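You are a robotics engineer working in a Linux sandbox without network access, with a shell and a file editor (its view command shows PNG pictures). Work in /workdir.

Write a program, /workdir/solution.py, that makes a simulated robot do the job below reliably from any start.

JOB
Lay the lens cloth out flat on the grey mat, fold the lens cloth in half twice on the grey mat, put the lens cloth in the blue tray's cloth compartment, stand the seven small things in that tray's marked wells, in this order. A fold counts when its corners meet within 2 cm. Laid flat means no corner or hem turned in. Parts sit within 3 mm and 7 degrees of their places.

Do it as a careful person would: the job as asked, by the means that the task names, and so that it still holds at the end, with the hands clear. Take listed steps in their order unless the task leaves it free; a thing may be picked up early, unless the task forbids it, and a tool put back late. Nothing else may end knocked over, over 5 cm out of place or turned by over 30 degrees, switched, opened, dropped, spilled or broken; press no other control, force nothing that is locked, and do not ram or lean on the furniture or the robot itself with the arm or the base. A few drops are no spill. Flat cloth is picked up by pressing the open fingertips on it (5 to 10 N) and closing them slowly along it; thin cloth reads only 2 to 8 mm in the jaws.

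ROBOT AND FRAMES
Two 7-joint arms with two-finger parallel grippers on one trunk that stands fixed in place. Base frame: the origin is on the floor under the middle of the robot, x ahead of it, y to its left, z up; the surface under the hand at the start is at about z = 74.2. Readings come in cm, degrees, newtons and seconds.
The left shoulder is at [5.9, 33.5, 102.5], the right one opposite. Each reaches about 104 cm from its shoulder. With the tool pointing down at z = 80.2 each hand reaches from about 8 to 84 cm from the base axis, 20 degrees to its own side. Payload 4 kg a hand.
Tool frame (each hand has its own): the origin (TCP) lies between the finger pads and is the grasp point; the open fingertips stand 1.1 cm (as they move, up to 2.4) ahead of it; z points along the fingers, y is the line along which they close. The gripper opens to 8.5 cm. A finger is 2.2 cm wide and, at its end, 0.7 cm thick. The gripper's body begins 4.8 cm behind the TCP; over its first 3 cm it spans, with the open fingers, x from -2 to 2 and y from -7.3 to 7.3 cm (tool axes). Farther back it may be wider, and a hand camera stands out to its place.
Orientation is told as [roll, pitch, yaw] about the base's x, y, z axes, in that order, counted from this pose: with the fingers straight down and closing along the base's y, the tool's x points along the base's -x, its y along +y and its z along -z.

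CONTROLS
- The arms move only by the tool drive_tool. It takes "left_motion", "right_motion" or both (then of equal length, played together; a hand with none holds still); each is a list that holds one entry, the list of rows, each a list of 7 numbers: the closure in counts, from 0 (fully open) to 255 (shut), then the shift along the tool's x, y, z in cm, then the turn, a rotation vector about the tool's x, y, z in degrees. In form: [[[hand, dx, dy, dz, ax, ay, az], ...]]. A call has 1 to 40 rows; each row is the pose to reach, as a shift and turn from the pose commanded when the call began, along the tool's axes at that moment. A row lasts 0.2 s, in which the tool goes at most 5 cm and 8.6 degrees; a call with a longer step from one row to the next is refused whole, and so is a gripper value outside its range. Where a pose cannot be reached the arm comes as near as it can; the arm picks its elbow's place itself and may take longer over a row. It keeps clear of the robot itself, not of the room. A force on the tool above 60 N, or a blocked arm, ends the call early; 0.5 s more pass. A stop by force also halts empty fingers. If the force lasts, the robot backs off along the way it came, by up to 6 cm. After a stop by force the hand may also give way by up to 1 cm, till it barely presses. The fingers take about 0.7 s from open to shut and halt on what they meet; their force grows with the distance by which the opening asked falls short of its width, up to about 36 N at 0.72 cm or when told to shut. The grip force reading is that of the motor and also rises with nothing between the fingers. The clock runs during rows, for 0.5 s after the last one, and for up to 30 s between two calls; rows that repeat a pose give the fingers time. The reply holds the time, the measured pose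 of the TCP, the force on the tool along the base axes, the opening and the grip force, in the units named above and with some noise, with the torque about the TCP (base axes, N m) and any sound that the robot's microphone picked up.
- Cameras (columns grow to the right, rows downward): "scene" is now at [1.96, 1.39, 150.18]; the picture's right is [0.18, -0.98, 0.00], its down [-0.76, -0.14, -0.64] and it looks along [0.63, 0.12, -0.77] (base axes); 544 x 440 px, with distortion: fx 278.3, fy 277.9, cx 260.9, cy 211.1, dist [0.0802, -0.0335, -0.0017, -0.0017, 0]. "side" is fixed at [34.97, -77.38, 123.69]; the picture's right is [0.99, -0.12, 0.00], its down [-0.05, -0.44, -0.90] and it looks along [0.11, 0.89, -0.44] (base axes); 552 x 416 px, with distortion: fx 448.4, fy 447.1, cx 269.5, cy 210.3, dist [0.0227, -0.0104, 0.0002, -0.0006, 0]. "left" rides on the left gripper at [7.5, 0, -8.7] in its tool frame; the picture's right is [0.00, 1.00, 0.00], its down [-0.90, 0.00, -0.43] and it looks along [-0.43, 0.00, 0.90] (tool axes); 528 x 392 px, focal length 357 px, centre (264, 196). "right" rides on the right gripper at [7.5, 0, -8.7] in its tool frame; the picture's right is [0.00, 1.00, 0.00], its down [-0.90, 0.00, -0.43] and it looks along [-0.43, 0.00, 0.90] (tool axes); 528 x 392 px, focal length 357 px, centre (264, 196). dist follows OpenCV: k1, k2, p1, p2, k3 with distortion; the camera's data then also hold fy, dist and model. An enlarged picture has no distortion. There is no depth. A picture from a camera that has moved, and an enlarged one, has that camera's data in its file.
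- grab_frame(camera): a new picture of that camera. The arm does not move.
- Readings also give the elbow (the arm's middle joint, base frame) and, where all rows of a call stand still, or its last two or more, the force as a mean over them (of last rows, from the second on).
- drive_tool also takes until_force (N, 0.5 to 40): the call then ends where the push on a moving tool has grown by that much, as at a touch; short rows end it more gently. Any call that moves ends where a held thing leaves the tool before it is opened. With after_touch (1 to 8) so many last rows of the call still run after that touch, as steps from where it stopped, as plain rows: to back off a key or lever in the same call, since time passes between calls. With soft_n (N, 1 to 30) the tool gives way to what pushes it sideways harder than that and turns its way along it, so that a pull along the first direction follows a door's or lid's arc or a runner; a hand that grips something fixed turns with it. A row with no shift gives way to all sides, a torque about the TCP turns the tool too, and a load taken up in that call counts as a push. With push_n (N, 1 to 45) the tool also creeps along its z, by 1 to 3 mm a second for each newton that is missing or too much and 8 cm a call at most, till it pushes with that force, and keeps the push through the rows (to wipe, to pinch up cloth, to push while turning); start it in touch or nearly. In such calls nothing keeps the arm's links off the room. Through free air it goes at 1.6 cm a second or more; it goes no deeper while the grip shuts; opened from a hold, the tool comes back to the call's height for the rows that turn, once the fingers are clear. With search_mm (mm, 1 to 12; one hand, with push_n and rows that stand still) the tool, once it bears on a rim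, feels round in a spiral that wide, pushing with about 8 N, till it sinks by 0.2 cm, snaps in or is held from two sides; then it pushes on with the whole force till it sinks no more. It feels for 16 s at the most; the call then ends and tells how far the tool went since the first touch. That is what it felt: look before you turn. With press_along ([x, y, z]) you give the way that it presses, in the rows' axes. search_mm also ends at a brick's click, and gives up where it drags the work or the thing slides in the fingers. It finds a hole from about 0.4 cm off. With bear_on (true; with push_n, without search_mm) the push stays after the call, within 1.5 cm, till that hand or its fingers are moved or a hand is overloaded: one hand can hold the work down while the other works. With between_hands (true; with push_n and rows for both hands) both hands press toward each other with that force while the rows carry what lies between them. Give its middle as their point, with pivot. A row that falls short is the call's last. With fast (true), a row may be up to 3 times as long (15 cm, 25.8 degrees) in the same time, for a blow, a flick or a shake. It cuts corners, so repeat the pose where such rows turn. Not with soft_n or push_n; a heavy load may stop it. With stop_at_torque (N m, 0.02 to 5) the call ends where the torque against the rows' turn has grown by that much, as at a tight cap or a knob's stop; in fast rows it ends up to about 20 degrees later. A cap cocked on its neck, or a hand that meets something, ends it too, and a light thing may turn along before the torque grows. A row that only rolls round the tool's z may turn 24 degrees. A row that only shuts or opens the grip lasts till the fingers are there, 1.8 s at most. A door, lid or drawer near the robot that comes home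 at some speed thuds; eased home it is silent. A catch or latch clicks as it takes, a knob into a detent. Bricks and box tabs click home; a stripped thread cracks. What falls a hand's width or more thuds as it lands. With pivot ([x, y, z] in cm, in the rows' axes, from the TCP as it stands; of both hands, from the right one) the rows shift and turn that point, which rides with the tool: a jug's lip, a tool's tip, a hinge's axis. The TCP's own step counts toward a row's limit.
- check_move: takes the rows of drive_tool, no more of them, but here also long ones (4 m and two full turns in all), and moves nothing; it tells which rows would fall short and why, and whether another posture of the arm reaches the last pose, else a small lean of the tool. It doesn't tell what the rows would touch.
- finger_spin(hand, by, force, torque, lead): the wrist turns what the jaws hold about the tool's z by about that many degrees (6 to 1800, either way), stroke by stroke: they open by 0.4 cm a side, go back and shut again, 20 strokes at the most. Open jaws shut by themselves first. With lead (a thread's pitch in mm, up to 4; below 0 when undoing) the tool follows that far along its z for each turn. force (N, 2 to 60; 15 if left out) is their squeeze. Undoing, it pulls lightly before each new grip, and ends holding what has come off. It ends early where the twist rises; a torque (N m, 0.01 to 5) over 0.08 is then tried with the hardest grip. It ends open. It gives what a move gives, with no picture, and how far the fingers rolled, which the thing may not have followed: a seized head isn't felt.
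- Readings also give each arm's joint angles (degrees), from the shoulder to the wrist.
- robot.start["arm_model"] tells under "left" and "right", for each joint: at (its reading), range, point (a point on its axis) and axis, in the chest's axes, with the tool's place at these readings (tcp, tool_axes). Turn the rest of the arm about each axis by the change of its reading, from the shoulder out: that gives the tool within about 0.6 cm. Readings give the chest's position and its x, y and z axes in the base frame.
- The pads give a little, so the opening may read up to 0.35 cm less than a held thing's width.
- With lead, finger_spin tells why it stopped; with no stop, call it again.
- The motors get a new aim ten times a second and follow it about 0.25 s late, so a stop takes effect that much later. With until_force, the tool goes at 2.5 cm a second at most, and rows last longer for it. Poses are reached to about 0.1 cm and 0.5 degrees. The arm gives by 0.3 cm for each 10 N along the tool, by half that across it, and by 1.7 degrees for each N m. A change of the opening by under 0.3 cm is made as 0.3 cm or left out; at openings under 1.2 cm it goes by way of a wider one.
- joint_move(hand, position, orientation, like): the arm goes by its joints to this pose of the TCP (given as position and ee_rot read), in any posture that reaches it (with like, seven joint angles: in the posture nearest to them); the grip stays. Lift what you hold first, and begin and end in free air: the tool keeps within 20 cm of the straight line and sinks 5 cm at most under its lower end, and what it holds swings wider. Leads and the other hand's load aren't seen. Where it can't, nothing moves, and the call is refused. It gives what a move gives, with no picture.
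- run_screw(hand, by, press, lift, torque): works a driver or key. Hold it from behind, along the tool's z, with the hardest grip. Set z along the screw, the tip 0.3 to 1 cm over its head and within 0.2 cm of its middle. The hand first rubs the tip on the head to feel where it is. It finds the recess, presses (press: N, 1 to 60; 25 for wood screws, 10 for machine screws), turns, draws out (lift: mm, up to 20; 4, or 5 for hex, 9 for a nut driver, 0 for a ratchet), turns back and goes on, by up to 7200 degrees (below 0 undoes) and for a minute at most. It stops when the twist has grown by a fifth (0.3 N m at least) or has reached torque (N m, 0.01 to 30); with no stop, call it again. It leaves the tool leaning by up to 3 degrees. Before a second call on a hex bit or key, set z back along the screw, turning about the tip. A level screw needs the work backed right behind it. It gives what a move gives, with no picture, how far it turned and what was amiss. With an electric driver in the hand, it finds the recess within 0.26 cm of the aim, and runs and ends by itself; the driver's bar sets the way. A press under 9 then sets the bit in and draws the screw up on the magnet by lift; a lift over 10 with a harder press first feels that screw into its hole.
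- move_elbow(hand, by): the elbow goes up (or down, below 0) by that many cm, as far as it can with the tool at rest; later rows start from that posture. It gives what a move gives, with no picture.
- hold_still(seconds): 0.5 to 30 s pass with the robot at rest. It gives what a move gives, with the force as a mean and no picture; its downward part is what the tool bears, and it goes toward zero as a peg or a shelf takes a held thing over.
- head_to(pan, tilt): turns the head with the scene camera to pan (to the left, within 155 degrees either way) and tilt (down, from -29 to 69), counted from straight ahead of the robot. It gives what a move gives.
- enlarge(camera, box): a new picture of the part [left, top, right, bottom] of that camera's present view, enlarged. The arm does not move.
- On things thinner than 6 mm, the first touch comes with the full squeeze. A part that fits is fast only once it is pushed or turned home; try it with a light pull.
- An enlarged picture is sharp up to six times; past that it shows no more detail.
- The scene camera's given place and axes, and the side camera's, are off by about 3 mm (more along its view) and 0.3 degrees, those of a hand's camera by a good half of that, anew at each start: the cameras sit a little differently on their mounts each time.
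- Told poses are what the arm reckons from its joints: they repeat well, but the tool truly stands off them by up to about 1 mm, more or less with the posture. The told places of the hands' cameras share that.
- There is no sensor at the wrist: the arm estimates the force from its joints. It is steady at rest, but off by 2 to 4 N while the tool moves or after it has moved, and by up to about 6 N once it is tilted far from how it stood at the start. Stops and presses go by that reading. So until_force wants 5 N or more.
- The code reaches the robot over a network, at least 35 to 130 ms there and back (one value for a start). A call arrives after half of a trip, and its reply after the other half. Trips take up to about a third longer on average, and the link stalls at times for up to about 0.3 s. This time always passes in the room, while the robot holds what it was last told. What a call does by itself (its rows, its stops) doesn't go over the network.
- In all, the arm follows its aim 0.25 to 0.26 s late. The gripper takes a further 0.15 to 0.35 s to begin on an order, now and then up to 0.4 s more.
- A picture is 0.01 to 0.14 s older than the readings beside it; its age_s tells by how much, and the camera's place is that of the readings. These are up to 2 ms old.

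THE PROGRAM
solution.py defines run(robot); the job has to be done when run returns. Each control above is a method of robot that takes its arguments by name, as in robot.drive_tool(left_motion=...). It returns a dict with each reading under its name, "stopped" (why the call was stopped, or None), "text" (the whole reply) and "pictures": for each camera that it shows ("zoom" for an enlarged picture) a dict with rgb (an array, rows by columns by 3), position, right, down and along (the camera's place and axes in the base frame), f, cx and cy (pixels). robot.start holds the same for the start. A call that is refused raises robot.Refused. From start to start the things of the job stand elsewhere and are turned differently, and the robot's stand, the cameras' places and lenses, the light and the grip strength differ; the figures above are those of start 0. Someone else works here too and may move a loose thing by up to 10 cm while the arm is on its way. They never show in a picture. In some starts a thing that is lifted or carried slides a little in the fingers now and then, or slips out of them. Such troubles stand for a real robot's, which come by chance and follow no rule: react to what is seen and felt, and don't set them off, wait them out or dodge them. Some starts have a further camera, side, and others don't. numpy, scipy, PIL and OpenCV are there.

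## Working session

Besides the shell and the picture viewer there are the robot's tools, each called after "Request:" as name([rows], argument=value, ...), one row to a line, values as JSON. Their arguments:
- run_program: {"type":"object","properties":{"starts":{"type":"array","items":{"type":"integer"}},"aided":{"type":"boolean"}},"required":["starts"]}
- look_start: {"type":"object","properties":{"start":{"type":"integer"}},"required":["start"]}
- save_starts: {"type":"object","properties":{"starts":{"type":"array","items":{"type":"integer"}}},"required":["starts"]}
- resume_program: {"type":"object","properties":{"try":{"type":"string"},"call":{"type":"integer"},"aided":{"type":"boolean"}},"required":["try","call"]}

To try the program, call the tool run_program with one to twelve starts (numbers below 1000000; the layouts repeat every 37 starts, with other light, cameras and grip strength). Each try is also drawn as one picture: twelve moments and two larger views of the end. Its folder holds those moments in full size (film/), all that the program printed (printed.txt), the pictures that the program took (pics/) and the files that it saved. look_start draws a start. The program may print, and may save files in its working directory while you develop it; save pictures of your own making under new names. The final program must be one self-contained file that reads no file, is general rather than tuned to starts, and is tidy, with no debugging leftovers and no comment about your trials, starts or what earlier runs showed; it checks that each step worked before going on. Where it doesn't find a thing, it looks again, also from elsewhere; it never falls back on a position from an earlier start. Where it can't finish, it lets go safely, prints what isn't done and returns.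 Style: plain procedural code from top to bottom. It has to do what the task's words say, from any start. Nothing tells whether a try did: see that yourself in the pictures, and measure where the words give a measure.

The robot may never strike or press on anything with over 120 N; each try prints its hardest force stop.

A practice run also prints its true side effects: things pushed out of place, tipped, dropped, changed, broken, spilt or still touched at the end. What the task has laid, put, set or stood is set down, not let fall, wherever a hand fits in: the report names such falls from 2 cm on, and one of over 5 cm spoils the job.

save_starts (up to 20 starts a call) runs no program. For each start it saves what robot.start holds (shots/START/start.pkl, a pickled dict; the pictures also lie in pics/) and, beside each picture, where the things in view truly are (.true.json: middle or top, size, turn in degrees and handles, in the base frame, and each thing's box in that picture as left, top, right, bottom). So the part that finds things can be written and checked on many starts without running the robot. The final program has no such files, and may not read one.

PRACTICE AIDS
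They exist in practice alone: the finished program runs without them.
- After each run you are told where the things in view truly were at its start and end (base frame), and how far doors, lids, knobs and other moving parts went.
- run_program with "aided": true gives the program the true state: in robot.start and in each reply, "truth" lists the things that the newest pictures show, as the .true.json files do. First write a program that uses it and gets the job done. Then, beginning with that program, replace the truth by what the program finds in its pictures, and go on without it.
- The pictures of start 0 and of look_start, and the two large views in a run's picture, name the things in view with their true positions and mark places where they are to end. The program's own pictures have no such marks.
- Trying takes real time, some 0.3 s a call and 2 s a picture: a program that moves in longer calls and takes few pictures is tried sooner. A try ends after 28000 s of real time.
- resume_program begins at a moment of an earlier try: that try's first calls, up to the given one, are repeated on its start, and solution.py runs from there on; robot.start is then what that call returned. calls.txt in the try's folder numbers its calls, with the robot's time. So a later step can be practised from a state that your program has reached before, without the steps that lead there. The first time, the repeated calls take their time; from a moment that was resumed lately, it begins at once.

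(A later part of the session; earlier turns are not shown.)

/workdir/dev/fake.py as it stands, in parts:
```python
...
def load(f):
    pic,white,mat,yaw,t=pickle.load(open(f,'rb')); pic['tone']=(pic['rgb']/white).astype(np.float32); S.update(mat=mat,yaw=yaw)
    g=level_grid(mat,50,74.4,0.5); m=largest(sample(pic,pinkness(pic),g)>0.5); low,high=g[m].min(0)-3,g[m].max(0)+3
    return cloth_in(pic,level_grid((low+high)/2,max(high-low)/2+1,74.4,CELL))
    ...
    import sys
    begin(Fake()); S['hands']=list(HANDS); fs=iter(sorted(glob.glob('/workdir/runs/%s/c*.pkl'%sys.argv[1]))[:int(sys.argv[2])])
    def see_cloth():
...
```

```bash
cd /workdir; cat dev/fold.py dev/main.py
```

```text
# ---------------------------------------------------------------- the cloth: folding it

FOLD_OPENING = 6.6


def outline_beyond(cloth, spot, out):
    """The outline's outermost point on the line through spot along out."""
    near = cloth["outline"][abs((cloth["outline"] - spot) @ left_of(out)) < 1.2]
    return spot + ((near - spot) @ out).max() * out


def edge_of(cloth, side):
    """The middle of one side of the outline (a sign along the bench's x or y), and the way out of it."""
    frame = frame_round(cloth)
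    out = unit(side_middle(frame, vec(side)) - side_middle(frame, -vec(side)))
    tips = [cloth["outline"][np.argmax(cloth["outline"] @ (out + sign * left_of(out)))] for sign in (1, -1)]
    return outline_beyond(cloth, np.mean(tips, axis=0), out), out


def has_size(cloth, deep, wide):
    """Whether the cloth fills a rectangle of about that size along the bench's x and y."""
    if cloth is None:
        return False
    more = frame_size(cloth) - (deep, wide)
    return -1.6 < more.min() and more.max() < 2.4 and cloth["share"] * CLOTH_SIDE ** 2 > 0.88 * deep * wide


def lay_doubled(ends, way, leans, tilt):
    """Lays the cloth that hangs doubled from both hands down along way, the fold last, and lets it go."""
    def stop(h, back, z, share):
        p = vec(ends[h] - back * way, z)
        return dict(p=p, step=2.2, lean=leans[h] - share * tilt * way, yaw=easy_yaw(h, p, attitude(h)[0]))

    move({h: [stop(h, 20, 92, 0)] for h in HANDS}, rest=3)
    move({h: [stop(h, *point) for point in ((19, 89.5, 0.2), (13, 85.5, 0.5), (7, 81.5, 0.8), (3, 78.7, 1), (0, 77.4, 1))]
          for h in HANDS})
    move({h: [dict(opening=3.0)] for h in HANDS}, rest=3)
    move({h: [dict(p=pos(h) - 5 * axes(h)[:, 2], step=1.5), dict(p=pos(h) - 5 * axes(h)[:, 2] + 8 * UP)] for h in HANDS})


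def fold_once(cloth):
    """Lifts the cloth by the middles of its side hems and lays it down doubled, with its hems toward the robot."""
    edges = {h: edge_of(cloth, (0, SIDE[h])) for h in HANDS}
    spots = {h: edge - 1.5 * out for h, (edge, out) in edges.items()}
    across = unit(spots["left"] - spots["right"])
    plans = {h: plan_pinch(h, spots[h], heading(across) + 90, spots[OTHER[h]]) for h in HANDS}
    if len(pinch(plans, FOLD_OPENING)) < 2:
        return let_go(HANDS)
    move({h: [dict(p=vec(spots[h], 92), lean=(0, 0), step=2)] for h in HANDS})
    move({h: [dict(p=pos(h) + vec(2.5 * SIDE[h] * across, 0), step=0.4)] for h in HANDS}, until_force=5)
    half = norm(pos("left") - pos("right")) / 2 - 0.2
    x, y = np.clip(51 - S["mat"][0], -2.0, 12), np.clip(-S["mat"][1] / 4, -1.0, 2.5)
    lay_doubled({h: on_bench(x, y + SIDE[h] * half) for h in HANDS}, toward(S["yaw"]), {h: vec(0, 0) for h in HANDS}, 25)


def edge_marks(light, inside, slope):
    """From 0 to 1: how plainly the edge of a layer shows, running slantwise to the side of slope."""
    def rate(blur, order):
        return ndimage.gaussian_filter(light, blur, order=(order, 0))

    plainness = 0
    for raw, degrees in itertools.product((rate(1.2, 2), rate(1.2, 1) - rate(4, 1)), range(20, 71, 10)):
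        end = np.round(12 * toward(slope * degrees)).astype(int)
        line = cv2.line(np.zeros((25, 25)), (12 - end).tolist(), (12 + end).tolist(), 1)
        along = cv2.filter2D(raw, -1, line)
        plainness = np.maximum(plainness, along / (np.median(abs(along[inside])) + 1e-9))
    return np.clip(plainness / 6 - 0.9, 0, 1)


def read_corner(pic, corner, inward):
    """The top layer's corner, where the two innermost edges meet, and the tips of the outline; None if unseen."""
    depth, across = np.meshgrid(np.arange(-4, 7, 0.04), np.arange(-6, 6, 0.04), indexing="ij")
    grid = corner + depth[..., None] * vec(inward, 0) + across[..., None] * vec(left_of(inward), 0)
    pink = sample(pic, pinkness(pic), grid, np.nan)
    cloth, unseen = ndimage.binary_fill_holes(largest(pink > 0.5)), np.isnan(pink)
    if cloth.sum() < 5000:
        return None
    light = np.log(sample(pic, pic["tone"].sum(-1), grid) + 0.02)
    light = light[tuple(ndimage.distance_transform_edt(unseen, return_distances=False, return_indices=True))]
    border, totals = cloth & ~ndimage.binary_erosion(cloth | unseen, iterations=3, border_value=1), []
    for slope in (-1, 1):
        marks = np.maximum(edge_marks(light, ndimage.binary_erosion(cloth, iterations=5), slope) * cloth, border)
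        deeper = ndimage.maximum_filter1d(np.roll(marks, -7, 0) * (depth < 6.5), 100, axis=0, origin=-50, mode="constant")
        total = (marks - 0.8 * deeper - (~cloth & ~unseen))[:, ::2][:, ::-slope]
        for k in range(1, total.shape[1]):
            total[:, k] += 0.96 * ndimage.maximum_filter1d(np.roll(total[:, k - 1], -1), 4, origin=-2, mode="constant")
        totals.append(total[:, ::-slope])
    score = np.minimum(*totals) + 0.3 * sum(totals)
    top = grid[:, ::2][np.unravel_index(score.argmax(), score.shape)][:2] - 0.15 * inward
    bends, rim = cv2.approxPolyDP(contour_of(cloth), 3, True)[:, 0], ndimage.binary_dilation(unseen, iterations=4)
    tips = [grid[b[1], b[0], :2] for a, b, c in zip(np.roll(bends, 1, 0), bends, np.roll(bends, -1, 0))
            if wrap(heading(b - a) - heading(c - b)) > 50 and unit(unit(b - a) + unit(b - c))[1] < -0.6 and not rim[b[1], b[0]]]
    return (top, tips) if tips else None


def look_down(hand, eye, way):
    """A picture from the hand's camera as it stands over eye and looks down and along way."""
    yaw = easy_yaw(hand, eye, wrist_yaw(hand, eye + 7.5 * way, heading(way)))
    p = vec(eye + 7.5 * toward(yaw), 88)
    rise(hand, 88)
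    go(hand, dict(p=p, yaw=easy_yaw(hand, p, yaw), lean=(0, 0), opening=FULL_OPENING), rest=2)
    return photo(hand)


def see_corner(hand, corner, inward):
    """Looks into a corner of the folded cloth from outside."""
    pic = look_down(hand, corner[:2] - 12 * inward, inward)
    return read_corner(zoom(hand, pic, level_grid(corner[:2] + 2.5 * inward, 4.5, corner[2], 9)), corner, inward)


def outermost(cloth, way):
    return cloth["outline"][np.argmax(cloth["outline"] @ way)]


def square_up(cloth):
    """Strokes the upper half's corners onto the lower one's; gives the places of both pairs if they meet."""
    todo, pairs, gaps, strokes = list(HANDS), {}, {}, 0
    while todo:
        hand = todo.pop(0)
        inward = toward(S["yaw"] - 45 * SIDE[hand])
        seen = see_corner(hand, vec(outermost(cloth, -inward), MAT_TOP + 0.25), inward)
        if not seen:
            return None
        top, lower = seen[0], max(seen[1], key=lambda tip: norm(tip - seen[0]))
        pairs[hand], gaps[hand] = (top + lower) / 2, norm(lower - top)
        if gaps[hand] > 0.7 + 0.15 * strokes and strokes < 4:
            stroke([hand], top + 3 * inward, lower - top, MAT_TOP + 0.02)
            todo, strokes = [hand, OTHER[hand]], strokes + 1
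    return pairs if max(gaps.values()) < 1.6 else None


def edge_plan(hand, spot, inward, pitch):
    """The pose that sets the outer corners of both fingertips on spot, leaning inward by as much of pitch as is in reach."""
    def plan(degrees):
        a = math.radians(degrees)
        p = vec(spot + (1.05 * math.cos(a) - tip_ahead(FOLD_OPENING) * math.sin(a)) * inward, press_height(FOLD_OPENING, degrees))
        return dict(p=p, xy=p[:2], yaw=wrist_yaw(hand, p, heading(inward)), lean=degrees * inward, pitch=degrees)

    return min(map(plan, range(-4, 31)), key=lambda q: abs(q["pitch"] - pitch) + 9 * abs(overreach(hand, q["p"], q["lean"])))


def stand_over(hand, plan, height):
    go(hand, dict(p=plan["p"] + height * UP, yaw=plan["yaw"], lean=plan["lean"], step=2), rest=1)


def darkest_line(dark):
    """Per column, the row of the smooth line that gathers most of dark; and how far it stands out from other lines."""
    ahead, behind = dark.copy(), dark.copy()
    for k in range(1, dark.shape[1]):
        ahead[:, k] += ndimage.maximum_filter1d(ahead[:, k - 1], 7)
        behind[:, -1 - k] += ndimage.maximum_filter1d(behind[:, -k], 7)
    through = ahead + behind - dark
    return through.argmax(0), (through.max() / dark.shape[1]) / (1.5 * np.median(abs(dark)))


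def see_hems(hand, hem, inward):
    """Looks into the doubled cloth's open side; gives, for both fingertips, the outline's place and the upper hem's depth."""
    along, depth = np.arange(-6, 6, 0.05) + 0.025, np.arange(-2.5, 2.5, 0.03)
    line = np.c_[hem + along[:, None] * left_of(inward), np.full(len(along), MAT_TOP + 0.15)]
    pic = zoom(hand, photo(hand), [line[[0, -1]] + vec(d * inward, 0) for d in (-2, 4)])
    outline = depth[np.argmax(sample(pic, pinkness(pic), line + depth[:, None, None] * vec(inward, 0)) > 0.5, axis=0)]
    line += ndimage.gaussian_filter1d(outline, 5, mode="nearest")[:, None] * vec(inward, 0)
    light = np.log(sample(pic, pic["tone"].sum(-1), line + (depth[:, None, None] + 2.65) * vec(inward, 0)) + 0.02)
    dark = ndimage.gaussian_filter1d(light.reshape(len(depth), -1, 10).mean(-1), 1.3, axis=0, order=2, mode="nearest")
    rows, strength = darkest_line(dark[4:110])
    return line[[47, 192], :2], (depth[rows[[4, 19]] + 4] + 2.65) * (strength > 2.2)


def bare_lower_hem(hand, hem, inward):
    """Rakes the upper hem's middle back till the lower one shows by a strip; gives the pose to pinch both, or None."""
    for _ in range(6):
        stand_over(hand, edge_plan(hand, hem + 1.5 * inward, inward, 22), 5)
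        ends, margins = see_hems(hand, hem, inward)
        hem, inward = ends.mean(0), left_of(unit(ends[0] - ends[1]))
        pitch = max(edge_plan(hand, hem, inward, 22)["pitch"], 10)
        bare = 0.32 / math.tan(math.radians(pitch))
        if margins.min() > bare + 0.15 and margins.mean() < bare + 1.0:
            upper = ends + margins[:, None] * inward
            return edge_plan(hand, upper.mean(0) - bare * inward, left_of(unit(upper[0] - upper[1])), pitch)
        shift = bare + 0.65 - margins.min() if margins.min() <= bare + 0.15 else bare + 0.3 - margins.mean()
        rake = edge_plan(hand, hem + (margins.max() + 1.0) * inward, inward, 0)
        stand_over(hand, rake, 1.2)
        slide(hand, rake["p"] - 0.1 * UP, shift * inward, 0.5)
    return None


def press_and_shut(plans):
    move({h: [dict(p=plan["p"] + 1.5 * UP, yaw=plan["yaw"], lean=plan["lean"], step=2), dict(p=plan["p"] + 0.15 * UP, step=1)]
          for h, plan in plans.items()}, rest=1)
    play({h: [(pos(h), axes(h), g) for g in (FOLD_OPENING,) * 4 + (0,)] for h in plans}, push_n=8)
    move({h: [dict(p=pos(h) + 0.3 * UP, step=1)] for h in plans})


def strain(plans):
    """How awkward it is for the hands to lift the doubled cloth by these pinches and to lay it down."""
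    cost = 0.0
    for (hand, plan), (y, z) in itertools.product(plans.items(), ((0, 0), (15, 15), (-5, 0))):
        p = plan["p"] + vec(y * toward(S["yaw"] + 90), z)
        cost += abs(overreach(hand, p, plan["lean"])) + max(abs(swing(hand, p, plan["yaw"])) - WRIST_SWING, 0) / 3
    return cost - sum(plan["pitch"] for plan in plans.values()) + 3 * max(19 - arms_apart(plans), 0)


def fold_again(cloth, pairs):
    """Lifts the doubled cloth by the middles of its hems and of its fold and lays it down in four, toward the tray."""
    middle, inward = (pairs["left"] + pairs["right"]) / 2, left_of(unit(pairs["right"] - pairs["left"]))
    hem, crease = outline_beyond(cloth, middle, -inward), outline_beyond(cloth, middle, inward) - 0.6 * inward
    options = {h: {h: edge_plan(h, hem, inward, 22), OTHER[h]: edge_plan(OTHER[h], crease, -inward, 18)} for h in HANDS}
    near = min(HANDS[::-1], key=lambda h: round(strain(options[h])))
    far, plans = OTHER[near], options[near]
    hover({near: plans[near]}, FOLD_OPENING)
    plans[near] = bare_lower_hem(near, hem, inward)
    if plans[near] is None:
        return
    plans[far]["p"][2] += 0.1
    hover({far: plans[far]}, FOLD_OPENING)
    press_and_shut(plans)
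    spots, leans = {h: pos(h)[:2] for h in HANDS}, {h: plans[h]["lean"] for h in HANDS}
    move({h: [dict(p=vec(spots[h], 81), lean=leans[h], step=1.2)] for h in HANDS}, rest=1)
    if len(holding(HANDS)) < 2:
        return let_go(HANDS)
    turn, middle = wrap(S["yaw"] - heading(spots[far] - spots[near])), (spots[far] + spots[near]) / 2
    spin, way = turned(turn)[:2, :2], toward(S["yaw"] - 90)
    spots, leans = {h: middle + spin @ (spots[h] - middle) for h in HANDS}, {h: spin @ leans[h] for h in HANDS}
    move({h: [dict(p=vec(spots[h], 92), yaw=attitude(h)[0] + turn, lean=leans[h], step=2)] for h in HANDS})
    lay_doubled({h: spots[h] + (5 - (middle - S["mat"]) @ way) * way for h in HANDS}, way, leans, 15)


def align_corners(cloth, floor, tolerance):
    """Strokes the four corners together where the folds say that they belong; tells whether they meet."""
    ahead, left = toward(S["yaw"]), toward(S["yaw"] + 90)
    hand, inward = "right", unit(ahead - left)
    pic = look_down(hand, cloth["middle"] + 13 * inward, -inward)
    cloth = cloth_in(pic, level_grid(cloth["middle"], 14, floor + 0.3, CELL))
    if cloth is None or not 0.17 < cloth["share"] < 0.32:
        return False
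    corner, goal = outermost(cloth, -inward), None
    crease, fold = outline_beyond(cloth, corner - 2.5 * left, ahead), outline_beyond(cloth, corner + 3 * ahead, -left)
    for strokes in range(5):
        seen = see_corner(hand, vec(corner, floor + 0.35), inward)
        if not seen:
            return False
        top, tips = seen
        if goal is None:
            goal = np.mean(tips, axis=0)
            goal = goal + max((crease - goal) @ ahead - 14.9, 0) * ahead - max((goal - fold) @ left - 14.8, 0) * left
        spread = max(norm(a - b) for a, b in itertools.combinations([top, goal, *tips], 2))
        report(top, tips, goal, spread)
        if spread < 1.25 or spread > 4.5 or strokes == 4:
            break
        stray = max([top, *tips], key=lambda tip: norm(tip - goal))
        if norm(stray - top) < 0.5:
            stroke([hand], top + 2.5 * inward, goal - top + 0.2 * unit(goal - top), floor + 0.16)
        else:
            stroke([hand], stray + 0.6 * inward, goal - stray + 0.4 * unit(goal - stray), floor - 0.03)
    return spread < tolerance


def scoop(hand, edge, inward):
    """Pins the folded cloth with one finger while the other sweeps its last fold up against it: all layers are held."""
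    opening = 6.8
    xy = edge + (opening / 2 - 0.7) * inward
    yaw = min((wrist_yaw(hand, xy, heading(inward) + quarter) for quarter in (90, -90)), key=lambda y: abs(swing(hand, xy, y)))
    hover({hand: dict(xy=xy, yaw=yaw, lean=4 * inward)}, opening)
    go(hand, dict(p=vec(xy, MAT_TOP + 0.4 + tip_ahead(opening)), step=1))
    gaps = vec([opening] * 3, np.linspace(opening, 1.5, 11), [1.5] * 3)
    play({hand: [(pos(hand) + vec((opening - g) / 2 * inward, 0), axes(hand), g * (k < 14)) for k, g in enumerate(gaps)]},
         push_n=8)


def carry_to_tray(cloth):
    """Takes the folded cloth by its last fold, trails it over the tray's wall and lays it in the compartment."""
    hand, (edge, out), way = "right", edge_of(cloth, (0, -1)), toward(S["tray"][2] - 90)
    scoop(hand, edge - 2.2 * left_of(out), -out)
    yaw = attitude(hand)[0] + wrap(heading(way) - heading(out))
    go(hand, dict(p=vec(pos(hand)[:2] + 2 * out, 80), lean=-10 * out, step=1.5), rest=1)
    if not holding([hand]):
        return let_go([hand])
    goal = in_tray(*COMPARTMENT) - 1.4 * left_of(way)
    path = ((-15, 83, 10), (-7, 83, 10), (-1, 81, 10), (3.8, 78.8, 15))
    go(hand, *[dict(p=vec(goal + s * way, z), yaw=yaw, lean=-lean * way, step=1.5) for s, z, lean in path], turn=5)
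    go(hand, dict(opening=4), rest=3)
    go(hand, dict(p=pos(hand) - 4 * axes(hand)[:, 2], step=1.5), dict(p=pos(hand) + 10 * UP))


# ---------------------------------------------------------------- the job

def is_in_compartment(cloth):
    return (abs(from_tray(cloth["outline"]) - COMPARTMENT) < 11).all()


def fold_and_stow(cloth, tolerance):
    """Folds the flat cloth twice and puts it in the tray; tells whether it lies there with its corners together."""
    fold_once(cloth)
    cloth = see_cloth()
    pairs = has_size(cloth, 15, 30) and square_up(cloth)
    cloth = pairs and see_cloth()
    if not cloth or not has_size(cloth, 15, 30) or norm(cloth["middle"] - sum(pairs.values()) / 2) > 9.5:
        return False
    fold_again(cloth, pairs)
    for _ in range(3):
        cloth = see_cloth()
        if not cloth or max(frame_size(cloth)) > 19 or abs(from_bench(cloth["outline"])).max() > MAT_HALF + 1:
            return False
        if not align_corners(cloth, MAT_TOP, tolerance) or not find_tray():
            return False
        carry_to_tray(cloth)
        cloth = see_cloth()
        if cloth and is_in_compartment(cloth):
            return align_corners(cloth, TRAY_FLOOR, tolerance + 0.2)
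    return False


def do_job():
    """Gives what could not be done, or None."""
    if not find_bench():
        return "anything, as the grey mat was not found"
    if len(S["hands"]) < 2:
        return "anything, as only one hand reaches the mat"
    if not find_tray():
        return "anything, as the blue tray was not found"
    survey([kind for kind, thing in THINGS.items() for _ in thing["wells"]])
    for tolerance in (1.5, 1.5, 1.6, 1.6, 1.7, 1.8, 1.8):
        cloth = lay_flat()
        if cloth is None:
            return "laying the lens cloth flat, and all that follows"
        if fold_and_stow(cloth, tolerance):
            missing = stow_things()
            return missing and "standing these in their wells: " + ", ".join(missing)
    return "folding the lens cloth into the tray, and all that follows"


def run(robot):
    begin(robot)
    undone = do_job()
    if "hands" in S:
        park()
    print("Not done: " + undone if undone else "Done.")
```

```bash
cd /workdir; cat dev/dbg.py dev/dcloth.py dev/dfold.py dev/dthings.py dev/b2.py dev/e48.py dev/lib.py
```

```text
import pickle, time, builtins
LOG=open("log.txt","w")
def print(*a):
    builtins.print(*[np.round(x,2) if isinstance(x,(np.ndarray,float)) else x for x in a], file=LOG, flush=True)
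def dump(name, obj):
    pickle.dump(obj, open(name + ".pkl", "wb"))
def truth(name):
    return [t for t in S.get("truth",{}).values() if t["name"] == name]
def st(tag, h="left"):
    n=S["now"]; y,l=attitude(h)
    print(tag, h[0], n["t"], n[h+"_position"], round(y), l.round(), "F", n[h+"_ft_force"], "w", n[h+"_grip_width"], n[h+"_grasp_force"], (n["stopped"] or "")[:90])
class Spy:
    def __init__(s, r): s.r=r; s.start=r.start; s.Refused=r.Refused; s.n=0; S["t0"]=time.time()
    def __getattr__(s, name):
        def call(**k):
            s.n+=1
            r=getattr(s.r,name)(**k)
            ts=r.get("truth") or []
            if ts and name in ("grab_frame","enlarge"):
                old={k:t for k,t in S.get("truth",{}).items() if t["name"] not in {u["name"] for u in ts}}
                S["truth"]={**old,**{(t["name"],i):t for i,t in enumerate(ts)}}
            extra=[x[:200] for x in r["text"].split("\n") if x and not x.startswith(("t:","left","right","chest","head","stopped"))]
            extra=[x for x in extra if not x.startswith("stops so far")]
            if name not in ("grab_frame","enlarge") and (extra or r.get("stopped")) and "as much as was asked" not in (r.get("stopped") or ""): print("    #%d"%s.n, name, (r.get("stopped") or "")[:110], *extra)
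            return r
        return call
_begin=begin
def begin(robot): _begin(Spy(robot))
def mark(*a): print("#%d t=%.0f rt=%.0f"%(S["robot"].n,S["now"]["t"],time.time()-S["t0"]),*a)
def corners():
    return np.array(truth("lens cloth")[0]["own_corners"])[:,:2]
def wait(s):
    return note(S["robot"].hold_still(seconds=s))
class Late(Exception): pass
CAP=1100
def late():
    if time.time()-S["t0"]>CAP: raise Late()
def wrapf(name, after):
    f=globals()[name]
    def g(*a,**k):
        r=f(*a,**k); after(r,*a,**k); return r
    globals()[name]=g
def _seen(c):
    if c is None: mark("no cloth"); return
    t=truth("lens cloth"); S["k"]=S.get("k",0)+1; S["last"]=c
    mark("see",S["k"],"share",c["share"],"size",frame_size(c),"gaps",vec(list(corner_gaps(c).values())),*((t[0]["lies_open"],np.round(from_bench(corners()),1).tolist()) if t else ()))
    S["vc"]=on_bench(0,3 if from_bench(c["middle"])[1]>-20 else -25); g=level_grid(S["vc"],33,MAT_TOP,0.2); S["im"]=sample(c["pic"],c["pic"]["rgb"],g)
    if t:
        for q in corners(): cv2.circle(S["im"],px(q),3,(0,255,0),1)
    cv2.putText(S["im"],"%d #%d %.2f"%(S["k"],S["robot"].n,c["share"]),(3,14),0,0.5,(255,255,0),1); save()
    dump("c%02d"%S["k"],({k:v for k,v in c["pic"].items() if k!="tone"},S["white"]["scene"],S["mat"],S["yaw"],t)); late()
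def px(q): return tuple(int(v) for v in ((S["vc"]+33-q)/0.2)[::-1])
def save(): cv2.imwrite("v%02d.png"%S["k"],S["im"][...,::-1])
wrapf("see_cloth",_seen)
def _pinched(r,plans,*a,**k):
    for h,p in plans.items():
        d=toward(p["yaw"]+90)*2.7; cv2.line(S["im"],px(p["xy"]-d),px(p["xy"]+d),(0,255,255) if h=="left" else (255,255,0),2 if h in r else 1)
        print("   pinch",h,from_bench(p["xy"]),round(p["yaw"]),p["lean"],"cost",round(p.get("cost",0)),"w",width(h),"err",norm(pos(h)[:2]-p["xy"]))
    save()
wrapf("pinch",_pinched)
wrapf("lay_with_two",lambda r,p,*a:print("   two:",*a))
wrapf("drag",lambda r,c,s:print("   drag",from_bench(np.array(c)).round(1).tolist(),np.round(s,1).tolist()))
_lay=lay
def lay(hands,*a):
    print("   lay",[width(h) for h in hands],norm(pos("left")-pos("right"))); _lay(hands,*a)

def spread():
    c=np.array(truth("lens cloth")[0]["own_corners"]); return vec([norm(c[i]-c[j]) for i,j in ((0,1),(1,2),(2,3),(3,0),(0,2),(1,3))])
def hung0():
    p=zoom("scene",S["scene"],[vec(pos(h)[:2]+d,z) for h in HANDS for z in (73,93) for d in (vec(0,8),vec(0,-8))])
    cv2.imwrite("h%02d.png"%S["k"],p["rgb"][...,::-1]); print("   hung",[width(h) for h in HANDS],truth("lens cloth")[0]["own_corners"])
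def tc(fresh=True):
    if fresh: photo("scene")
    return np.array(truth("lens cloth")[0]["own_corners"])
def tcs(tag,fresh=False):
    if not truth("lens cloth") or "order" not in S: return mark(tag)
    c=tc(fresh); l=from_bench(c); o=S["order"]; l0=l[o[0]]
    mark(tag,l0.round(1),str(np.c_[l-l0,c[:,2]-74.3][o].round(1).tolist()).replace(" ",""),"P",round(norm(l[o[0]]-l[o[1]]),1),round(norm(l[o[2]]-l[o[3]]),1),"XY",round(max(norm(a-b) for a in l for b in l),1),"3D",round(max(norm(a-b) for a in c for b in c),1),"top",truth("lens cloth")[0]["top_z"])
def flat_order():
    """B right, T right, B left, T left"""
    l=from_bench(tc(False)); m=l.mean(0)
    S["order"]=[int(np.flatnonzero(((l[:,0]>m[0])==a)&((l[:,1]>m[1])==b))[0]) for b in (False,True) for a in (True,False)]
def keepim(tag,pic,extra=None,pts=()):
    S["ns"]=S.get("ns",0)+1; im=pic["rgb"][...,::-1].copy(); T=truth("lens cloth")
    if T and "order" in S:
        for k,q in enumerate(project(pic,np.array(T[0]["own_corners"])[S["order"]])): cv2.circle(im,tuple(q.round().astype(int).tolist()),3,((0,255,0),(0,255,255),(255,255,0),(255,0,0))[k],1)
    for k,q in enumerate(pts): cv2.drawMarker(im,tuple(project(pic,q).round().astype(int).tolist()),(0,0,255) if k else (255,255,255),cv2.MARKER_CROSS,14,1)
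    cv2.putText(im,"%d %s"%(S["ns"],tag),(3,18),0,0.6,(0,255,255),2); cv2.imwrite("s%02d.png"%S["ns"],im)
    dump("P%02d"%S["ns"],dict(tag=tag,pic={k:v for k,v in pic.items() if k!="tone"},white=np.median((pic["rgb"]/np.maximum(pic["tone"],1e-6))[::9,::9].reshape(-1,3),0),mat=S["mat"],yaw=S["yaw"],true=np.array(T[0]["own_corners"])[S["order"]] if T and "order" in S else None,extra=extra))
def before(name,hook):
    f=globals()[name]
    def g(*a,**k): hook(*a,**k); return f(*a,**k)
    globals()[name]=g
_zoom=zoom
def zoom(camera,pic,points):
    S["z"]=_zoom(camera,pic,points); return S["z"]
def _hems(r,hand,hem,inward):
    print("   hems",hand,r[1]); keepim("hem %s"%r[1].round(2),S["z"],(hem,inward))
wrapf("see_hems",_hems)
def _corner(r,h,c,i):
    tcs("  corner %s"%h[0]+(" top %s tips %s"%(from_bench(r[0]).round(1),[(t-r[0]).round(1).tolist() for t in r[1]]) if r else " NONE"))
    keepim("corner "+h,S["z"],(c,i,0.5),[vec(q,c[2]) for q in [r[0]]+r[1]] if r else ())
wrapf("see_corner",_corner)
wrapf("look_down",lambda r,h,e,w:w@toward(S["yaw"])<0 and keepim("whole",r,(e,w)))
def report(top,tips,goal,spread): print("      goal",from_bench(goal).round(1),"SPREAD",spread)
wrapf("press_and_shut",lambda r,ps:print("   shut",*["%s w %.2f pitch %d"%(h[0],width(h),p["pitch"]) for h,p in ps.items()]) or tcs("  shut",True))
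wrapf("scoop",lambda r,h,*a:print("   scoop w",width(h)))
before("stroke",lambda hs,xy,s,z,*a:print("   stroke",from_bench(xy).round(1),s.round(1),"z",z))
wrapf("brush_out",lambda r,c,k,z:print("   brush",k,z))
wrapf("settle_posture",lambda r,h,*a:print("   settle",h))
before("lay_doubled",lambda *a:tcs("  hung w %s"%[width(h) for h in HANDS],True))
def _flat(c): flat_order(); tcs("FLAT"); keepim("flat",c["pic"])
before("fold_once",_flat)
before("square_up",lambda c:tcs("FOLD1 %s"%frame_size(c).round(1)) or keepim("fold1",c["pic"]))
before("fold_again",lambda c,p:tcs("SQUARED %s"%frame_size(c).round(1)) or keepim("squared",c["pic"],p))
before("align_corners",lambda c,f,t:tcs("%s %s"%("TRAY" if f>MAT_TOP else "FOLD2",frame_size(c).round(1))) or keepim("tray" if f>MAT_TOP else "fold2",c["pic"]))
wrapf("align_corners",lambda r,c,f,t:tcs("ALIGNED %s %s"%("tray" if f>MAT_TOP else "mat",r)))
wrapf("fold_and_stow",lambda r,c,t:tcs("RESULT %s"%r))
def tof(kind,xy):
    ts=truth(kind)
    return min(ts,key=lambda t:norm(vec(t["centre"][:2])-xy)) if ts else None
def tell(th):
    if th is None: return "None"
    t=tof(th["kind"],th["xy"]); s="%s %s %s sc %.2f fit %.2f"%(th["kind"][:9],"up" if th["stands"] else "LYING",from_bench(th["xy"]).round(1),th["score"],th.get("fit",0))
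    if t: s+=" err %s tilt %s"%((th["xy"]-t["centre"][:2]).round(2),t["tilt"])+(" dyaw %.1f"%wrap(heading(th["R"][:,0])-t["yaw"],180) if th["kind"]==BOX else "")
    if t and "joint" in th: s+=" joint %s"%(th["joint"]-t["centre"][:2]).round(2)
    return s
_shaded=shaded
def shaded(pic):
    p=_shaded(pic); S["views"]=S.get("views",[])[-3:]+[p]; return p
def keep(tag,n,extra=None):
    S["nk"]=S.get("nk",0)+1; vs=S["views"][-n:]
    dump("%s%02d"%(tag,S["nk"]),([{k:v for k,v in p.items() if k not in("tone","shade")} for p in vs],[np.median((p["rgb"]/np.maximum(p["tone"],1e-6))[::9,::9].reshape(-1,3),0) for p in vs],S["mat"],S["yaw"],S.get("tray"),list(S["truth"].values()) if "truth" in S else [],extra))
    return "%s%02d"%(tag,S["nk"])
_lc=look_closely
def look_closely(hand,rough):
    r=_lc(hand,rough); mark("look",hand,tell(r),keep("K",3,(rough,r))); late(); return r
wrapf("survey",lambda r,k,*a:mark("survey",len(S["loose"]),"of",len(k),[tell(t) for t in r[:2]],keep("V",2,k)))
wrapf("take",lambda r,h,t,p:print("   take",r,"w",width(h),"swing",round(swing(h,p["p"],p["yaw"])),"pitch",p["pitch"],"cost",round(p["cost"])))
def _ft(r,views,half):
    t=truth("lens care tray"); print("   tray",r,(S["tray"]-vec(t[0]["centre"][:2],t[0]["yaw"]+90)) if t else S["tray"],best_place(BLOCK,views,in_tray(*BLOCK_MIDDLE),[turned(S["tray"][2])],0.25,0.25)["score"].round(2),keep("T",len(views)))
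wrapf("fit_tray",_ft)
wrapf("lower",lambda r,h,p,l,f:print("   lower dz",pos(h)[2]-p[2],"F",S["now"][h+"_ft_force"],"w",width(h)))
wrapf("put_in_well",lambda r,h,t,*a:mark("PUT",t["kind"],r))
wrapf("set_down",lambda r,h,*a:mark("set",h,r is not None))
wrapf("stand_up",lambda r,h,*a:mark("stand_up",h,r is not None))
CAP=3000
_run=run
def run(robot):
    try: _run(robot)
    except Late: mark("late"); park()
    except Exception:
        import traceback; print(traceback.format_exc())
def run(robot):
    begin(robot); note(S["robot"].hold_still(seconds=0.5)); pic=photo("scene"); m=truth("grey mat")[0]
    S.update(mat=vec(m["top"][:2]),yaw=m["yaw"]+90.0,hands=list(HANDS),opening={h:width(h) for h in HANDS})
    S["tray"]=vec(on_bench(-1.5,-32),S["yaw"])
    g=level_grid(S["mat"],18,MAT_TOP,0.5); t=sample(pic,pic["rgb"].astype(np.float32),g).reshape(-1,3); t=t[t[:,0]<1.1*t[:,1]]
    for c in CAMERAS+("side",): S["white"][c]=np.median(t,0)*WHITE_OVER_MAT
    c=tc(); l=from_bench(c); S["order"]=list(np.argsort(l[:,1])[[1,0,3,2]]); globals()["fold_once"]=lambda c:None
    globals()["CAP"]=1e9
    fold_and_stow(None,9); park()
import os
for _f in ("base","cam","bench","see","things","cloth","fold","main"):
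    _p=f"/workdir/dev/{_f}.py"
    if os.path.exists(_p): exec(compile(open(_p).read(),_p,"exec"))
```

```bash
cd /workdir; cat dev/bench.py dev/things.py
```

```text
# ---------------------------------------------------------------- the bench

def on_bench(x, y):
    """Base place of a point given from the mat's middle: x away from the robot, y to its left."""
    return S["mat"] + x * toward(S["yaw"]) + y * toward(S["yaw"] + 90)


def from_bench(p):
    d = np.asarray(p)[..., :2] - S["mat"]
    return np.stack([d @ toward(S["yaw"]), d @ toward(S["yaw"] + 90)], -1)


def rough_mat(pic):
    """Middle and turn of the dark square within a light border, or None."""
    grid = level_grid((50, -15), 80, MAT_TOP, 0.5)
    rgb = sample(pic, pic["rgb"], grid).astype(np.float32)
    white = np.percentile(rgb.min(-1), 95)
    light = (rgb.min(-1) > 0.65 * white).astype(np.float32)
    grey = ((rgb.max(-1) < 0.6 * white) & (rgb.min(-1) > 0.6 * rgb.max(-1))).astype(np.float32)
    offsets = level_grid((0, 0), 31, 0, 0.5)[..., :2]
    best = (0.0, None, None)
    for yaw in range(-45, 45, 3):
        out = np.maximum(abs(offsets @ toward(yaw)), abs(offsets @ toward(yaw + 90))) - MAT_HALF
        inside, border = (out < -0.5).astype(np.float32), ((out > 0.5) & (out < 2.5)).astype(np.float32)
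        score = cv2.filter2D(grey, -1, inside / inside.sum()) * cv2.filter2D(light, -1, border / border.sum())
        if score.max() > best[0]:
            best = (score.max(), grid[np.unravel_index(score.argmax(), score.shape)][:2], yaw)
    return best[1:] if best[0] > 0.4 else None


def mat_edges(pic, middle, yaw, span):
    """Points on the mat's edges in a picture, with each one's side (0 to 3)."""
    light = pic["rgb"].astype(np.float32).min(-1)
    across = np.linspace(-span, span, 61)
    points, sides = [], []
    for side in range(4):
        out = toward(yaw + 90 * side)
        for along in np.arange(-18, 18.1, 0.5):
            line = middle + along * left_of(out) + (MAT_HALF + across[:, None]) * out
            profile = sample(pic, light, np.c_[line, np.full(61, MAT_TOP)][None], np.nan)[0]
            dark, bright = profile[:6].mean(), profile[-6:].mean()
            if bright > 1.8 * dark and np.ptp(profile) < 1.25 * (bright - dark):
                share = np.clip((profile - dark) / (bright - dark), 0, 1).mean()
                points.append(middle + along * left_of(out) + (MAT_HALF + span * (1 - 2 * share)) * out)
                sides.append(side)
    return np.reshape(points, (-1, 2)), np.array(sides)


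def edge_misses(points, sides, middle, yaw):
    turn = np.radians(yaw + 90 * sides)
    return ((points - middle) * np.c_[np.cos(turn), np.sin(turn)]).sum(1) - MAT_HALF


def fit_mat(pic, middle, yaw):
    for span in (2.0, 1.0):
        points, sides = mat_edges(pic, middle, yaw, span)
        if len(points) < 80:
            return None
        fit = optimize.least_squares(lambda v: edge_misses(points, sides, v[:2], v[2]), vec(middle, yaw),
                                     loss="soft_l1", f_scale=0.1).x
        middle, yaw = fit[:2], fit[2]
    return middle, yaw


def within_reach(hand, xy, nearest, farthest):
    d = xy - SHOULDER[hand][:2]
    return SHOULDER[hand][:2] + unit(d) * np.clip(norm(d), nearest, farthest)


def parking(hand):
    aside = np.clip(40 - SIDE[hand] * S["mat"][1], 48, 60) if len(S["hands"]) > 1 else 48
    return vec(within_reach(hand, on_bench(0, aside * SIDE[hand]), 36, 56), 108)


def park(*hands):
    """Takes hands up and out of the scene camera's view of the work."""
    routes = {}
    for h in hands or S["hands"]:
        p = parking(h)
        routes[h] = [dict(p=vec(pos(h)[:2], max(pos(h)[2], 96))),
                     dict(p=p, yaw=bearing(h, p) - 180 + 60 * SIDE[h], lean=(0, 0))]
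    if move(routes):
        for h in 2 * list(routes):
            go(h, dict(p=vec(within_reach(h, pos(h)[:2], 30, norm(pos(h) - SHOULDER[h]) - 12), pos(h)[2] + 4)))
            go(h, routes[h][1])
    for h, (_, place) in routes.items():
        aside = (S["now"][h + "_elbow"] - SHOULDER[h])[:2] @ toward(bearing(h, pos(h)) + 90)
        if abs(aside) > 7 or norm(pos(h) - place["p"]) > 3:
            settle_posture(h, place["p"], place["yaw"])


def turn_head(xy):
    """Turns the head toward a place on the bench and notes its view."""
    d = vec(xy) - S["eye"]
    if norm(d - S["gaze"]) > 0.5:
        note(S["robot"].head_to(pan=heading(d), tilt=min(math.degrees(math.atan2(76, norm(d))), 68)))
    S.update(gaze=d, scene=photo("scene"))


def hand_view(hand, target, height, yaw):
    """A picture of the target from the hand's camera, that high above it."""
    p = vec(target[:2] + (7.5 - 0.27 * height) * toward(yaw), target[2] + height - 8.7)
    go(hand, dict(p=p, yaw=wrist_yaw(hand, p, yaw), lean=(0, 0), opening=FULL_OPENING), rest=2)
    return photo(hand)


def find_bench():
    """Finds the mat, clears the view and corrects the scene camera on the mat's edges."""
    for aim in (None, (50, 0), (40, -40), (40, 40)):
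        if aim:
            turn_head(aim)
        found = rough_mat(photo("scene"))
        if found:
            break
    else:
        return False
    S["mat"], turn = found
    S["yaw"] = heading(S["mat"]) + wrap(turn - heading(S["mat"]), 90)
    S["hands"] = [h for h in HANDS if norm(S["mat"] - SHOULDER[h][:2]) < 88]
    for h in S["hands"]:
        settle_posture(h, parking(h), bearing(h, parking(h)) - 180 + 60 * SIDE[h])
    turn_head(on_bench(0, 8))
    found = rough_mat(S["scene"])
    found = found and fit_mat(S["scene"], *found)
    if not found:
        return False
    S["mat"], S["yaw"] = found[0], S["yaw"] + wrap(found[1] - S["yaw"], 90)
    views = [("scene", zoom("scene", S["scene"], level_grid(S["mat"], 23, MAT_TOP, 23)))]
    for h in S["hands"]:
        corner = min((on_bench(x, 15 * SIDE[h]) for x in (-15, 15)),
                     key=lambda c: abs(norm(c - SHOULDER[h][:2]) - 46))
        go(h, dict(p=vec(corner, 102)))
        views += [(h, hand_view(h, vec(corner, MAT_TOP), 34, bearing(h, corner) + turn)) for turn in (90, -90)]
        park(h)
    calibrate(views)
    return True


def calibrate(views):
    """Notes each camera's white, and fits the mat's pose and the scene camera's mount to the mat's edges."""
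    for camera, pic in views:
        tones = sample(pic, pic["rgb"].astype(np.float32), level_grid(S["mat"], 17, MAT_TOP, 0.5), (np.nan,) * 3)
        S["white"][camera] = np.nanmedian(tones, axis=(0, 1)) * WHITE_OVER_MAT
    for span in (2.0, 0.8):
        seen = []
        for camera, pic in views:
            fixed = remounted(pic, S["mount"] * (camera == "scene"))
            points, sides = mat_edges(fixed, S["mat"], S["yaw"], span)
            if len(points):
                seen.append((camera == "scene", pic, project(fixed, np.c_[points, [MAT_TOP] * len(points)]), sides))

        def misses(v):
            return vec(*[edge_misses(on_level(remounted(pic, v[3:] * free), uv, MAT_TOP), sides, v[:2], v[2])
                         for free, pic, uv, sides in seen], v[3:])

        fit = optimize.least_squares(misses, vec(S["mat"], S["yaw"], S["mount"]), loss="soft_l1", f_scale=0.3).x
        S.update(mat=fit[:2], yaw=fit[2], mount=fit[3:])


# ---------------------------------------------------------------- the small things: handling them

def plan_grip(hand, p, yaws, pitches, span, thing=None):
    """The yaw and the pitch (a lean along the pads) for the TCP at p that are in reach and keep clearest."""
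    balls, plans, opening = obstacles(thing), [], span + (1.6 if thing else 1.0)
    for yaw, pitch in itertools.product((wrist_yaw(hand, p, y) for y in yaws), pitches):
        lean, turn = pitch * toward(yaw), abs(swing(hand, p, yaw))
        cost = abs(pitch) + 30 * abs(overreach(hand, p, lean)) + max(turn - 60, 0) / 10 + 5 * max(turn - WRIST_SWING, 0)
        cost += 60 * max(1.2 - gripper_gap(p, tool_axes(yaw, lean), opening, balls), 0)
        plans.append(dict(p=p, yaw=yaw, pitch=pitch, lean=lean, span=span, opening=opening, cost=cost))
    return min(plans, key=lambda plan: plan["cost"])


def span_of(thing, way):
    """The thing's width along a level way."""
    if thing["kind"] != BOX and thing["stands"]:
        return THINGS[thing["kind"]]["across"]
    return np.ptp(all_corners(thing["kind"]) @ (thing["R"].T @ vec(way, 0)))


def plan_take(hand, thing):
    """How to take a thing from above; the hand at the tray takes a box by its faces."""
    R, pitches = thing["R"], (0, 5, -5, 10, -10, 16, -16)
    if not thing["stands"]:
        p = vec(thing["xy"] - R[:2, 2], ground(thing["xy"]) + 2.75)
        turns = [heading(R[:, 2])]
    else:
        p = thing["foot"] + THINGS[thing["kind"]]["grip"] * UP
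        turns = heading(R[:, 0]) + vec((0, 90)[:1 + (hand == "left")] if thing["kind"] == BOX else range(0, 180, 15))
    plans = [plan_grip(hand, p, (yaw, yaw + 180), pitches, span_of(thing, toward(yaw + 90)), thing) for yaw in turns]
    return min(plans, key=lambda plan: plan["cost"] + plan["opening"])


def rise(hand, z):
    go(hand, dict(p=vec(pos(hand)[:2], max(pos(hand)[2], z)), step=2.5))


def look_closely(hand, rough):
    """Looks at a thing from three sides with the hand's camera; gives its exact pose, or None if it is not there."""
    kind, views, middle = rough["kind"], [], plan_take(hand, rough)["yaw"]
    rise(hand, 89)
    for turn in (90, -90, 0):
        yaw = easy_yaw(hand, rough["xy"], middle + turn)
        p = vec(rough["xy"] - (4.3 if rough["stands"] else 0) * toward(yaw), 89)
        go(hand, dict(p=p, yaw=easy_yaw(hand, p, yaw), lean=(0, 0), opening=FULL_OPENING), rest=2)
        views.append(shaded(photo(hand)))
    standing, lying = (refined(best_place(kind, views, rough["xy"], stances(kind, up), 4.2, 0.35), views) for up in (True, False))
    thing = lying if lying["fit"] > 1.1 * standing["fit"] else standing
    if thing["stands"]:
        sides = [best_place(kind, [pic], thing["xy"], [thing["R"]], 0.4, 0.05)["xy"] for pic in views[:2]]
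        thing = {**thing, **resting(kind, np.mean(sides, axis=0), thing["R"])}
    still_there = match(thing, views[-1], np.zeros((1, 3)), 0.25)[0] > 0.4 * thing["score"]
    return thing if thing["score"] > 0.17 and still_there else None


def take(hand, thing, plan):
    """Lowers the open fingers round a thing and shuts them; tells whether they hold it."""
    go(hand, dict(p=vec(plan["p"][:2], pos(hand)[2]), yaw=plan["yaw"], lean=plan["lean"], opening=plan["opening"]), rest=1)
    blocked = go(hand, dict(p=plan["p"], lean=plan["lean"], step=0.5), until_force=8)
    if not blocked or pos(hand)[2] < plan["p"][2] + 0.5:
        go(hand, dict(opening=0), rest=3)
        if 0.6 * plan["span"] < width(hand) < plan["span"] + 0.4:
            S["loose"] = [t for t in S["loose"] if norm(t["xy"] - thing["xy"]) > 2]
            return True
    release(hand, plan)
    return False


def release(hand, plan):
    """Opens the fingers a little and draws them up and away."""
    go(hand, dict(opening=max(plan["opening"], width(hand) + 1.0)), rest=3)
    go(hand, dict(p=pos(hand) + 4 * UP, step=1), dict(p=vec(pos(hand)[:2], max(pos(hand)[2] + 4, 89))))


def carry(hand, goal, height):
    """Takes the held thing to above the goal, low over all that is in its way; tells whether it is still held."""
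    balls, (yaw, lean), shares = obstacles(), attitude(hand), np.linspace(0, 1, 15)
    path = pos(hand)[:2] + shares[:, None] * (goal["p"] - pos(hand))[:2]
    near = np.linalg.norm(path[:, None] - balls[:, :2], axis=-1) < balls[:, 3] + 4.5
    tops = np.maximum((near * (balls[:, 2] + balls[:, 3])).max(1), np.where(is_open_bench(path, 4), MAT_TOP, BLOCK_TOP))
    rises = ndimage.maximum_filter1d(tops, 3) + height + 2.2
    rise(hand, rises[0])
    go(hand, *[dict(p=vec(xy, z), yaw=yaw + t * (goal["yaw"] - yaw), lean=lean + t * (goal["lean"] - lean))
               for xy, z, t in zip(path, rises, shares)], step=3.5, rest=1)
    return bool(holding([hand]))


def lower(hand, p, lean, free):
    """Goes down to p, feeling for a touch from free cm above it on; tells how far above p it came to rest."""
    go(hand, dict(p=vec(p[:2], min(p[2] + free, pos(hand)[2])), lean=lean, step=2), rest=1)
    go(hand, dict(p=p - 0.5 * UP, lean=lean, step=0.3), until_force=6)
    return pos(hand)[2] - p[2]


def free_spot():
    """A clear place on the mat that both hands reach with ease."""
    def cost(xy):
        crowd = max(14 - np.linalg.norm(obstacles()[:, :2] - xy, axis=1).min(), 0)
        return sum(abs(norm(xy - SHOULDER[h][:2]) - 50) for h in S["hands"]) + 10 * crowd

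    return min((on_bench(x, y) for x in range(-9, 13, 3) for y in range(-9, 13, 3)), key=cost)


def set_down(hand, thing, plan, yaws):
    """Sets the held thing down on the mat as it was taken, at one of the yaws; gives its new pose, or None."""
    spot, height = free_spot(), plan["p"][2] - ground(thing["xy"])
    goal = plan_grip(hand, vec(spot, MAT_TOP + height), yaws, [plan["pitch"]], plan["span"])
    if not carry(hand, goal, height):
        return None
    lower(hand, goal["p"], goal["lean"], 2.0)
    held = holding([hand])
    release(hand, goal)
    spin = turned(goal["yaw"] - plan["yaw"])
    moved = dict(resting(thing["kind"], spot + spin[:2, :2] @ (thing["xy"] - plan["p"][:2]), spin @ thing["R"]), score=1)
    S["loose"].append(moved)
    return moved if held else None


def look_at_wells():
    """Fits the tray's pose to two opposite views from the right hand, whose errors cancel; tells whether it fits."""
    for again in (False, True):
        if again and not find_tray():
            break
        rise("right", 91)
        views = []
        for side in (1, -1):
            p = vec(in_tray(*BLOCK_MIDDLE), 92)
            yaw = wrist_yaw("right", p, S["tray"][2] + 90 * side)
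            go("right", dict(p=p, yaw=yaw, lean=(0, 0), opening=FULL_OPENING), rest=2)
            views.append(shaded(photo("right")))
        if fit_tray(views, 1.0):
            return True
    return False


def put_in_well(hand, thing, plan, well):
    """Carries the held thing to its well and lowers it to the floor of it; tells whether it is in."""
    kind, height = thing["kind"], THINGS[thing["kind"]]["grip"]
    yaws = S["tray"][2] + vec((90, -90) if kind == BOX else range(0, 360, 15))
    goal = plan_grip(hand, vec(in_tray(*well), WELL_FLOOR + height), yaws, [plan["pitch"]], plan["span"])
    if not carry(hand, goal, height):
        return False
    short = lower(hand, goal["p"], goal["lean"], BLOCK_TOP - WELL_FLOOR + 2)
    if holding([hand]) and 1.7 < short < 4.5:
        play({hand: [(pos(hand), axes(hand), 0)] * 10}, push_n=8, search_mm=4)
        short = lower(hand, vec(pos(hand)[:2], goal["p"][2]), goal["lean"], 4)
    if not holding([hand]) or short > 1.7:
        return False
    release(hand, goal)
    S["stowed"].append(dict(kind=kind, xy=goal["p"][:2], foot=goal["p"] - height * UP, R=turned(S["tray"][2] + 90)))
    return True


def hand_for(thing):
    """The hand at the tray if it reaches the thing well, else the other one."""
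    near = norm(thing["xy"] - SHOULDER["right"][:2]) < 68 and from_bench(thing["xy"])[1] < MAT_HALF
    return "right" if near or "left" not in S["hands"] else "left"


def stow(kinds, well):
    """Stands a loose thing of the first kind in the well; kinds are all that are still loose."""
    thing, misses = None, 0
    for _ in range(9):
        if thing is None:
            seen = survey(kinds, misses > 1)
            if not seen:
                continue
            thing = seen[misses // 2 % len(seen)]
        hand = hand_for(thing)
        if OTHER[hand] in S["hands"]:
            park(OTHER[hand])
        if hand == "right" and thing["stands"] and not look_at_wells():
            return False
        thing = look_closely(hand, thing)
        plan = thing and plan_take(hand, thing)
        if not thing or not take(hand, thing, plan):
            thing, misses = None, misses + 1
        elif not thing["stands"]:
            thing = stand_up(hand, thing, plan)
        elif hand == "right" and put_in_well(hand, thing, plan, well):
            return True
        else:
            thing = set_down(hand, thing, plan, range(0, 360, 30)) if holding([hand]) else None
    return False


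def stow_things():
    """Stands all the small things in their wells; gives the names of those that are not in."""
    jobs = [(kind, well) for kind, thing in THINGS.items() for well in thing["wells"]]
    missing = []
    for k, (kind, well) in enumerate(jobs):
        if not stow([kind for kind, _ in jobs[k:]] + missing, well):
            missing.append(kind)
    return missing


def stand_up(hand, thing, plan):
    """Lays a held, lying thing across the mat, takes it again with a leaning hand and swings it upright."""
    thing = set_down(hand, thing, plan, [bearing(hand, free_spot()) + quarter for quarter in (90, -90)])
    if thing is None:
        return None
    way, height = thing["R"][:2, 2], THINGS[thing["kind"]]["grip"] - 2.2
    p = corner_pose(thing["foot"][:2] + (height - 0.5) * way, -45 * way, 0) + 0.1 * UP
    plan = plan_grip(hand, p, [heading(way)], [-45], span_of(thing, left_of(way)), thing)
    if not take(hand, thing, plan):
        return None
    ahead, over = (p - thing["foot"])[:2] @ way, p[2] - thing["foot"][2]
    go(hand, dict(p=p + 8 * UP, step=2))
    p = vec(thing["xy"] - over * way, MAT_TOP + ahead)
    go(hand, dict(p=p + 3 * UP, lean=45 * way), turn=5)
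    lower(hand, p, 45 * way, 1.5)
    go(hand, dict(opening=plan["opening"] + 0.5), rest=3)
    go(hand, dict(p=pos(hand) - 6 * axes(hand)[:, 2], step=1), dict(p=pos(hand) - 6 * axes(hand)[:, 2] + 8 * UP))
    tip = Rot.from_rotvec(-90 * vec(left_of(way), 0), degrees=True).as_matrix()
    return dict(resting(thing["kind"], thing["xy"], tip @ thing["R"]), score=1)
```

```bash
cd /workdir; python3 - <<'E'
s=open('dev/fake.py').read()
s=s.replace("fs=iter(sorted(glob.glob('/workdir/runs/%s/c*.pkl'%sys.argv[1]))[:int(sys.argv[2])])","fl=sorted(glob.glob('/workdir/runs/%s/c*.pkl'%sys.argv[1]))[:int(sys.argv[2])]; fs=iter(fl); load(fl[0])")
open('dev/fake.py','w').write(s)
E
python3 dev/fake.py 069_start378 12 2>&1 | tail -50
```

```text
c01.pkl 0.21
   lay_with_one left
c02.pkl 0.3
   lay_with_two 40.7 1 17
c03.pkl 0.88
   drag_side [-1.  0.] 3
c04.pkl 0.91
   brush_out (-1, 1) 0.3
   slide left [44.4 16.3 76.9] [-5.1  8.3] 1.2
c05.pkl 0.93
   brush_out (1, 1) 0.3
   slide left [65.1 18.4 76.9] [4.2 5.7] 1.2
c06.pkl 0.96
   drag_side [ 0. -1.] 3
c07.pkl 0.95
   drag_side [1. 0.] 3
c08.pkl 0.97
   brush_out (1, 1) 0.2
   slide left [64.9 18.5 76.8] [4.6 4.6] 1.2
c09.pkl 0.98
   brush_out (-1, 1) 0.2
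   slide left [38.7 19.2 76.8] [-2.9  5.3] 1.2
c10.pkl 0.86
   drag_side [0. 1.] 3.3
c11.pkl 0.97
   drag_side [1. 0.] 3.2
c12.pkl 0.98
   drag_side [ 0. -1.] 3
```

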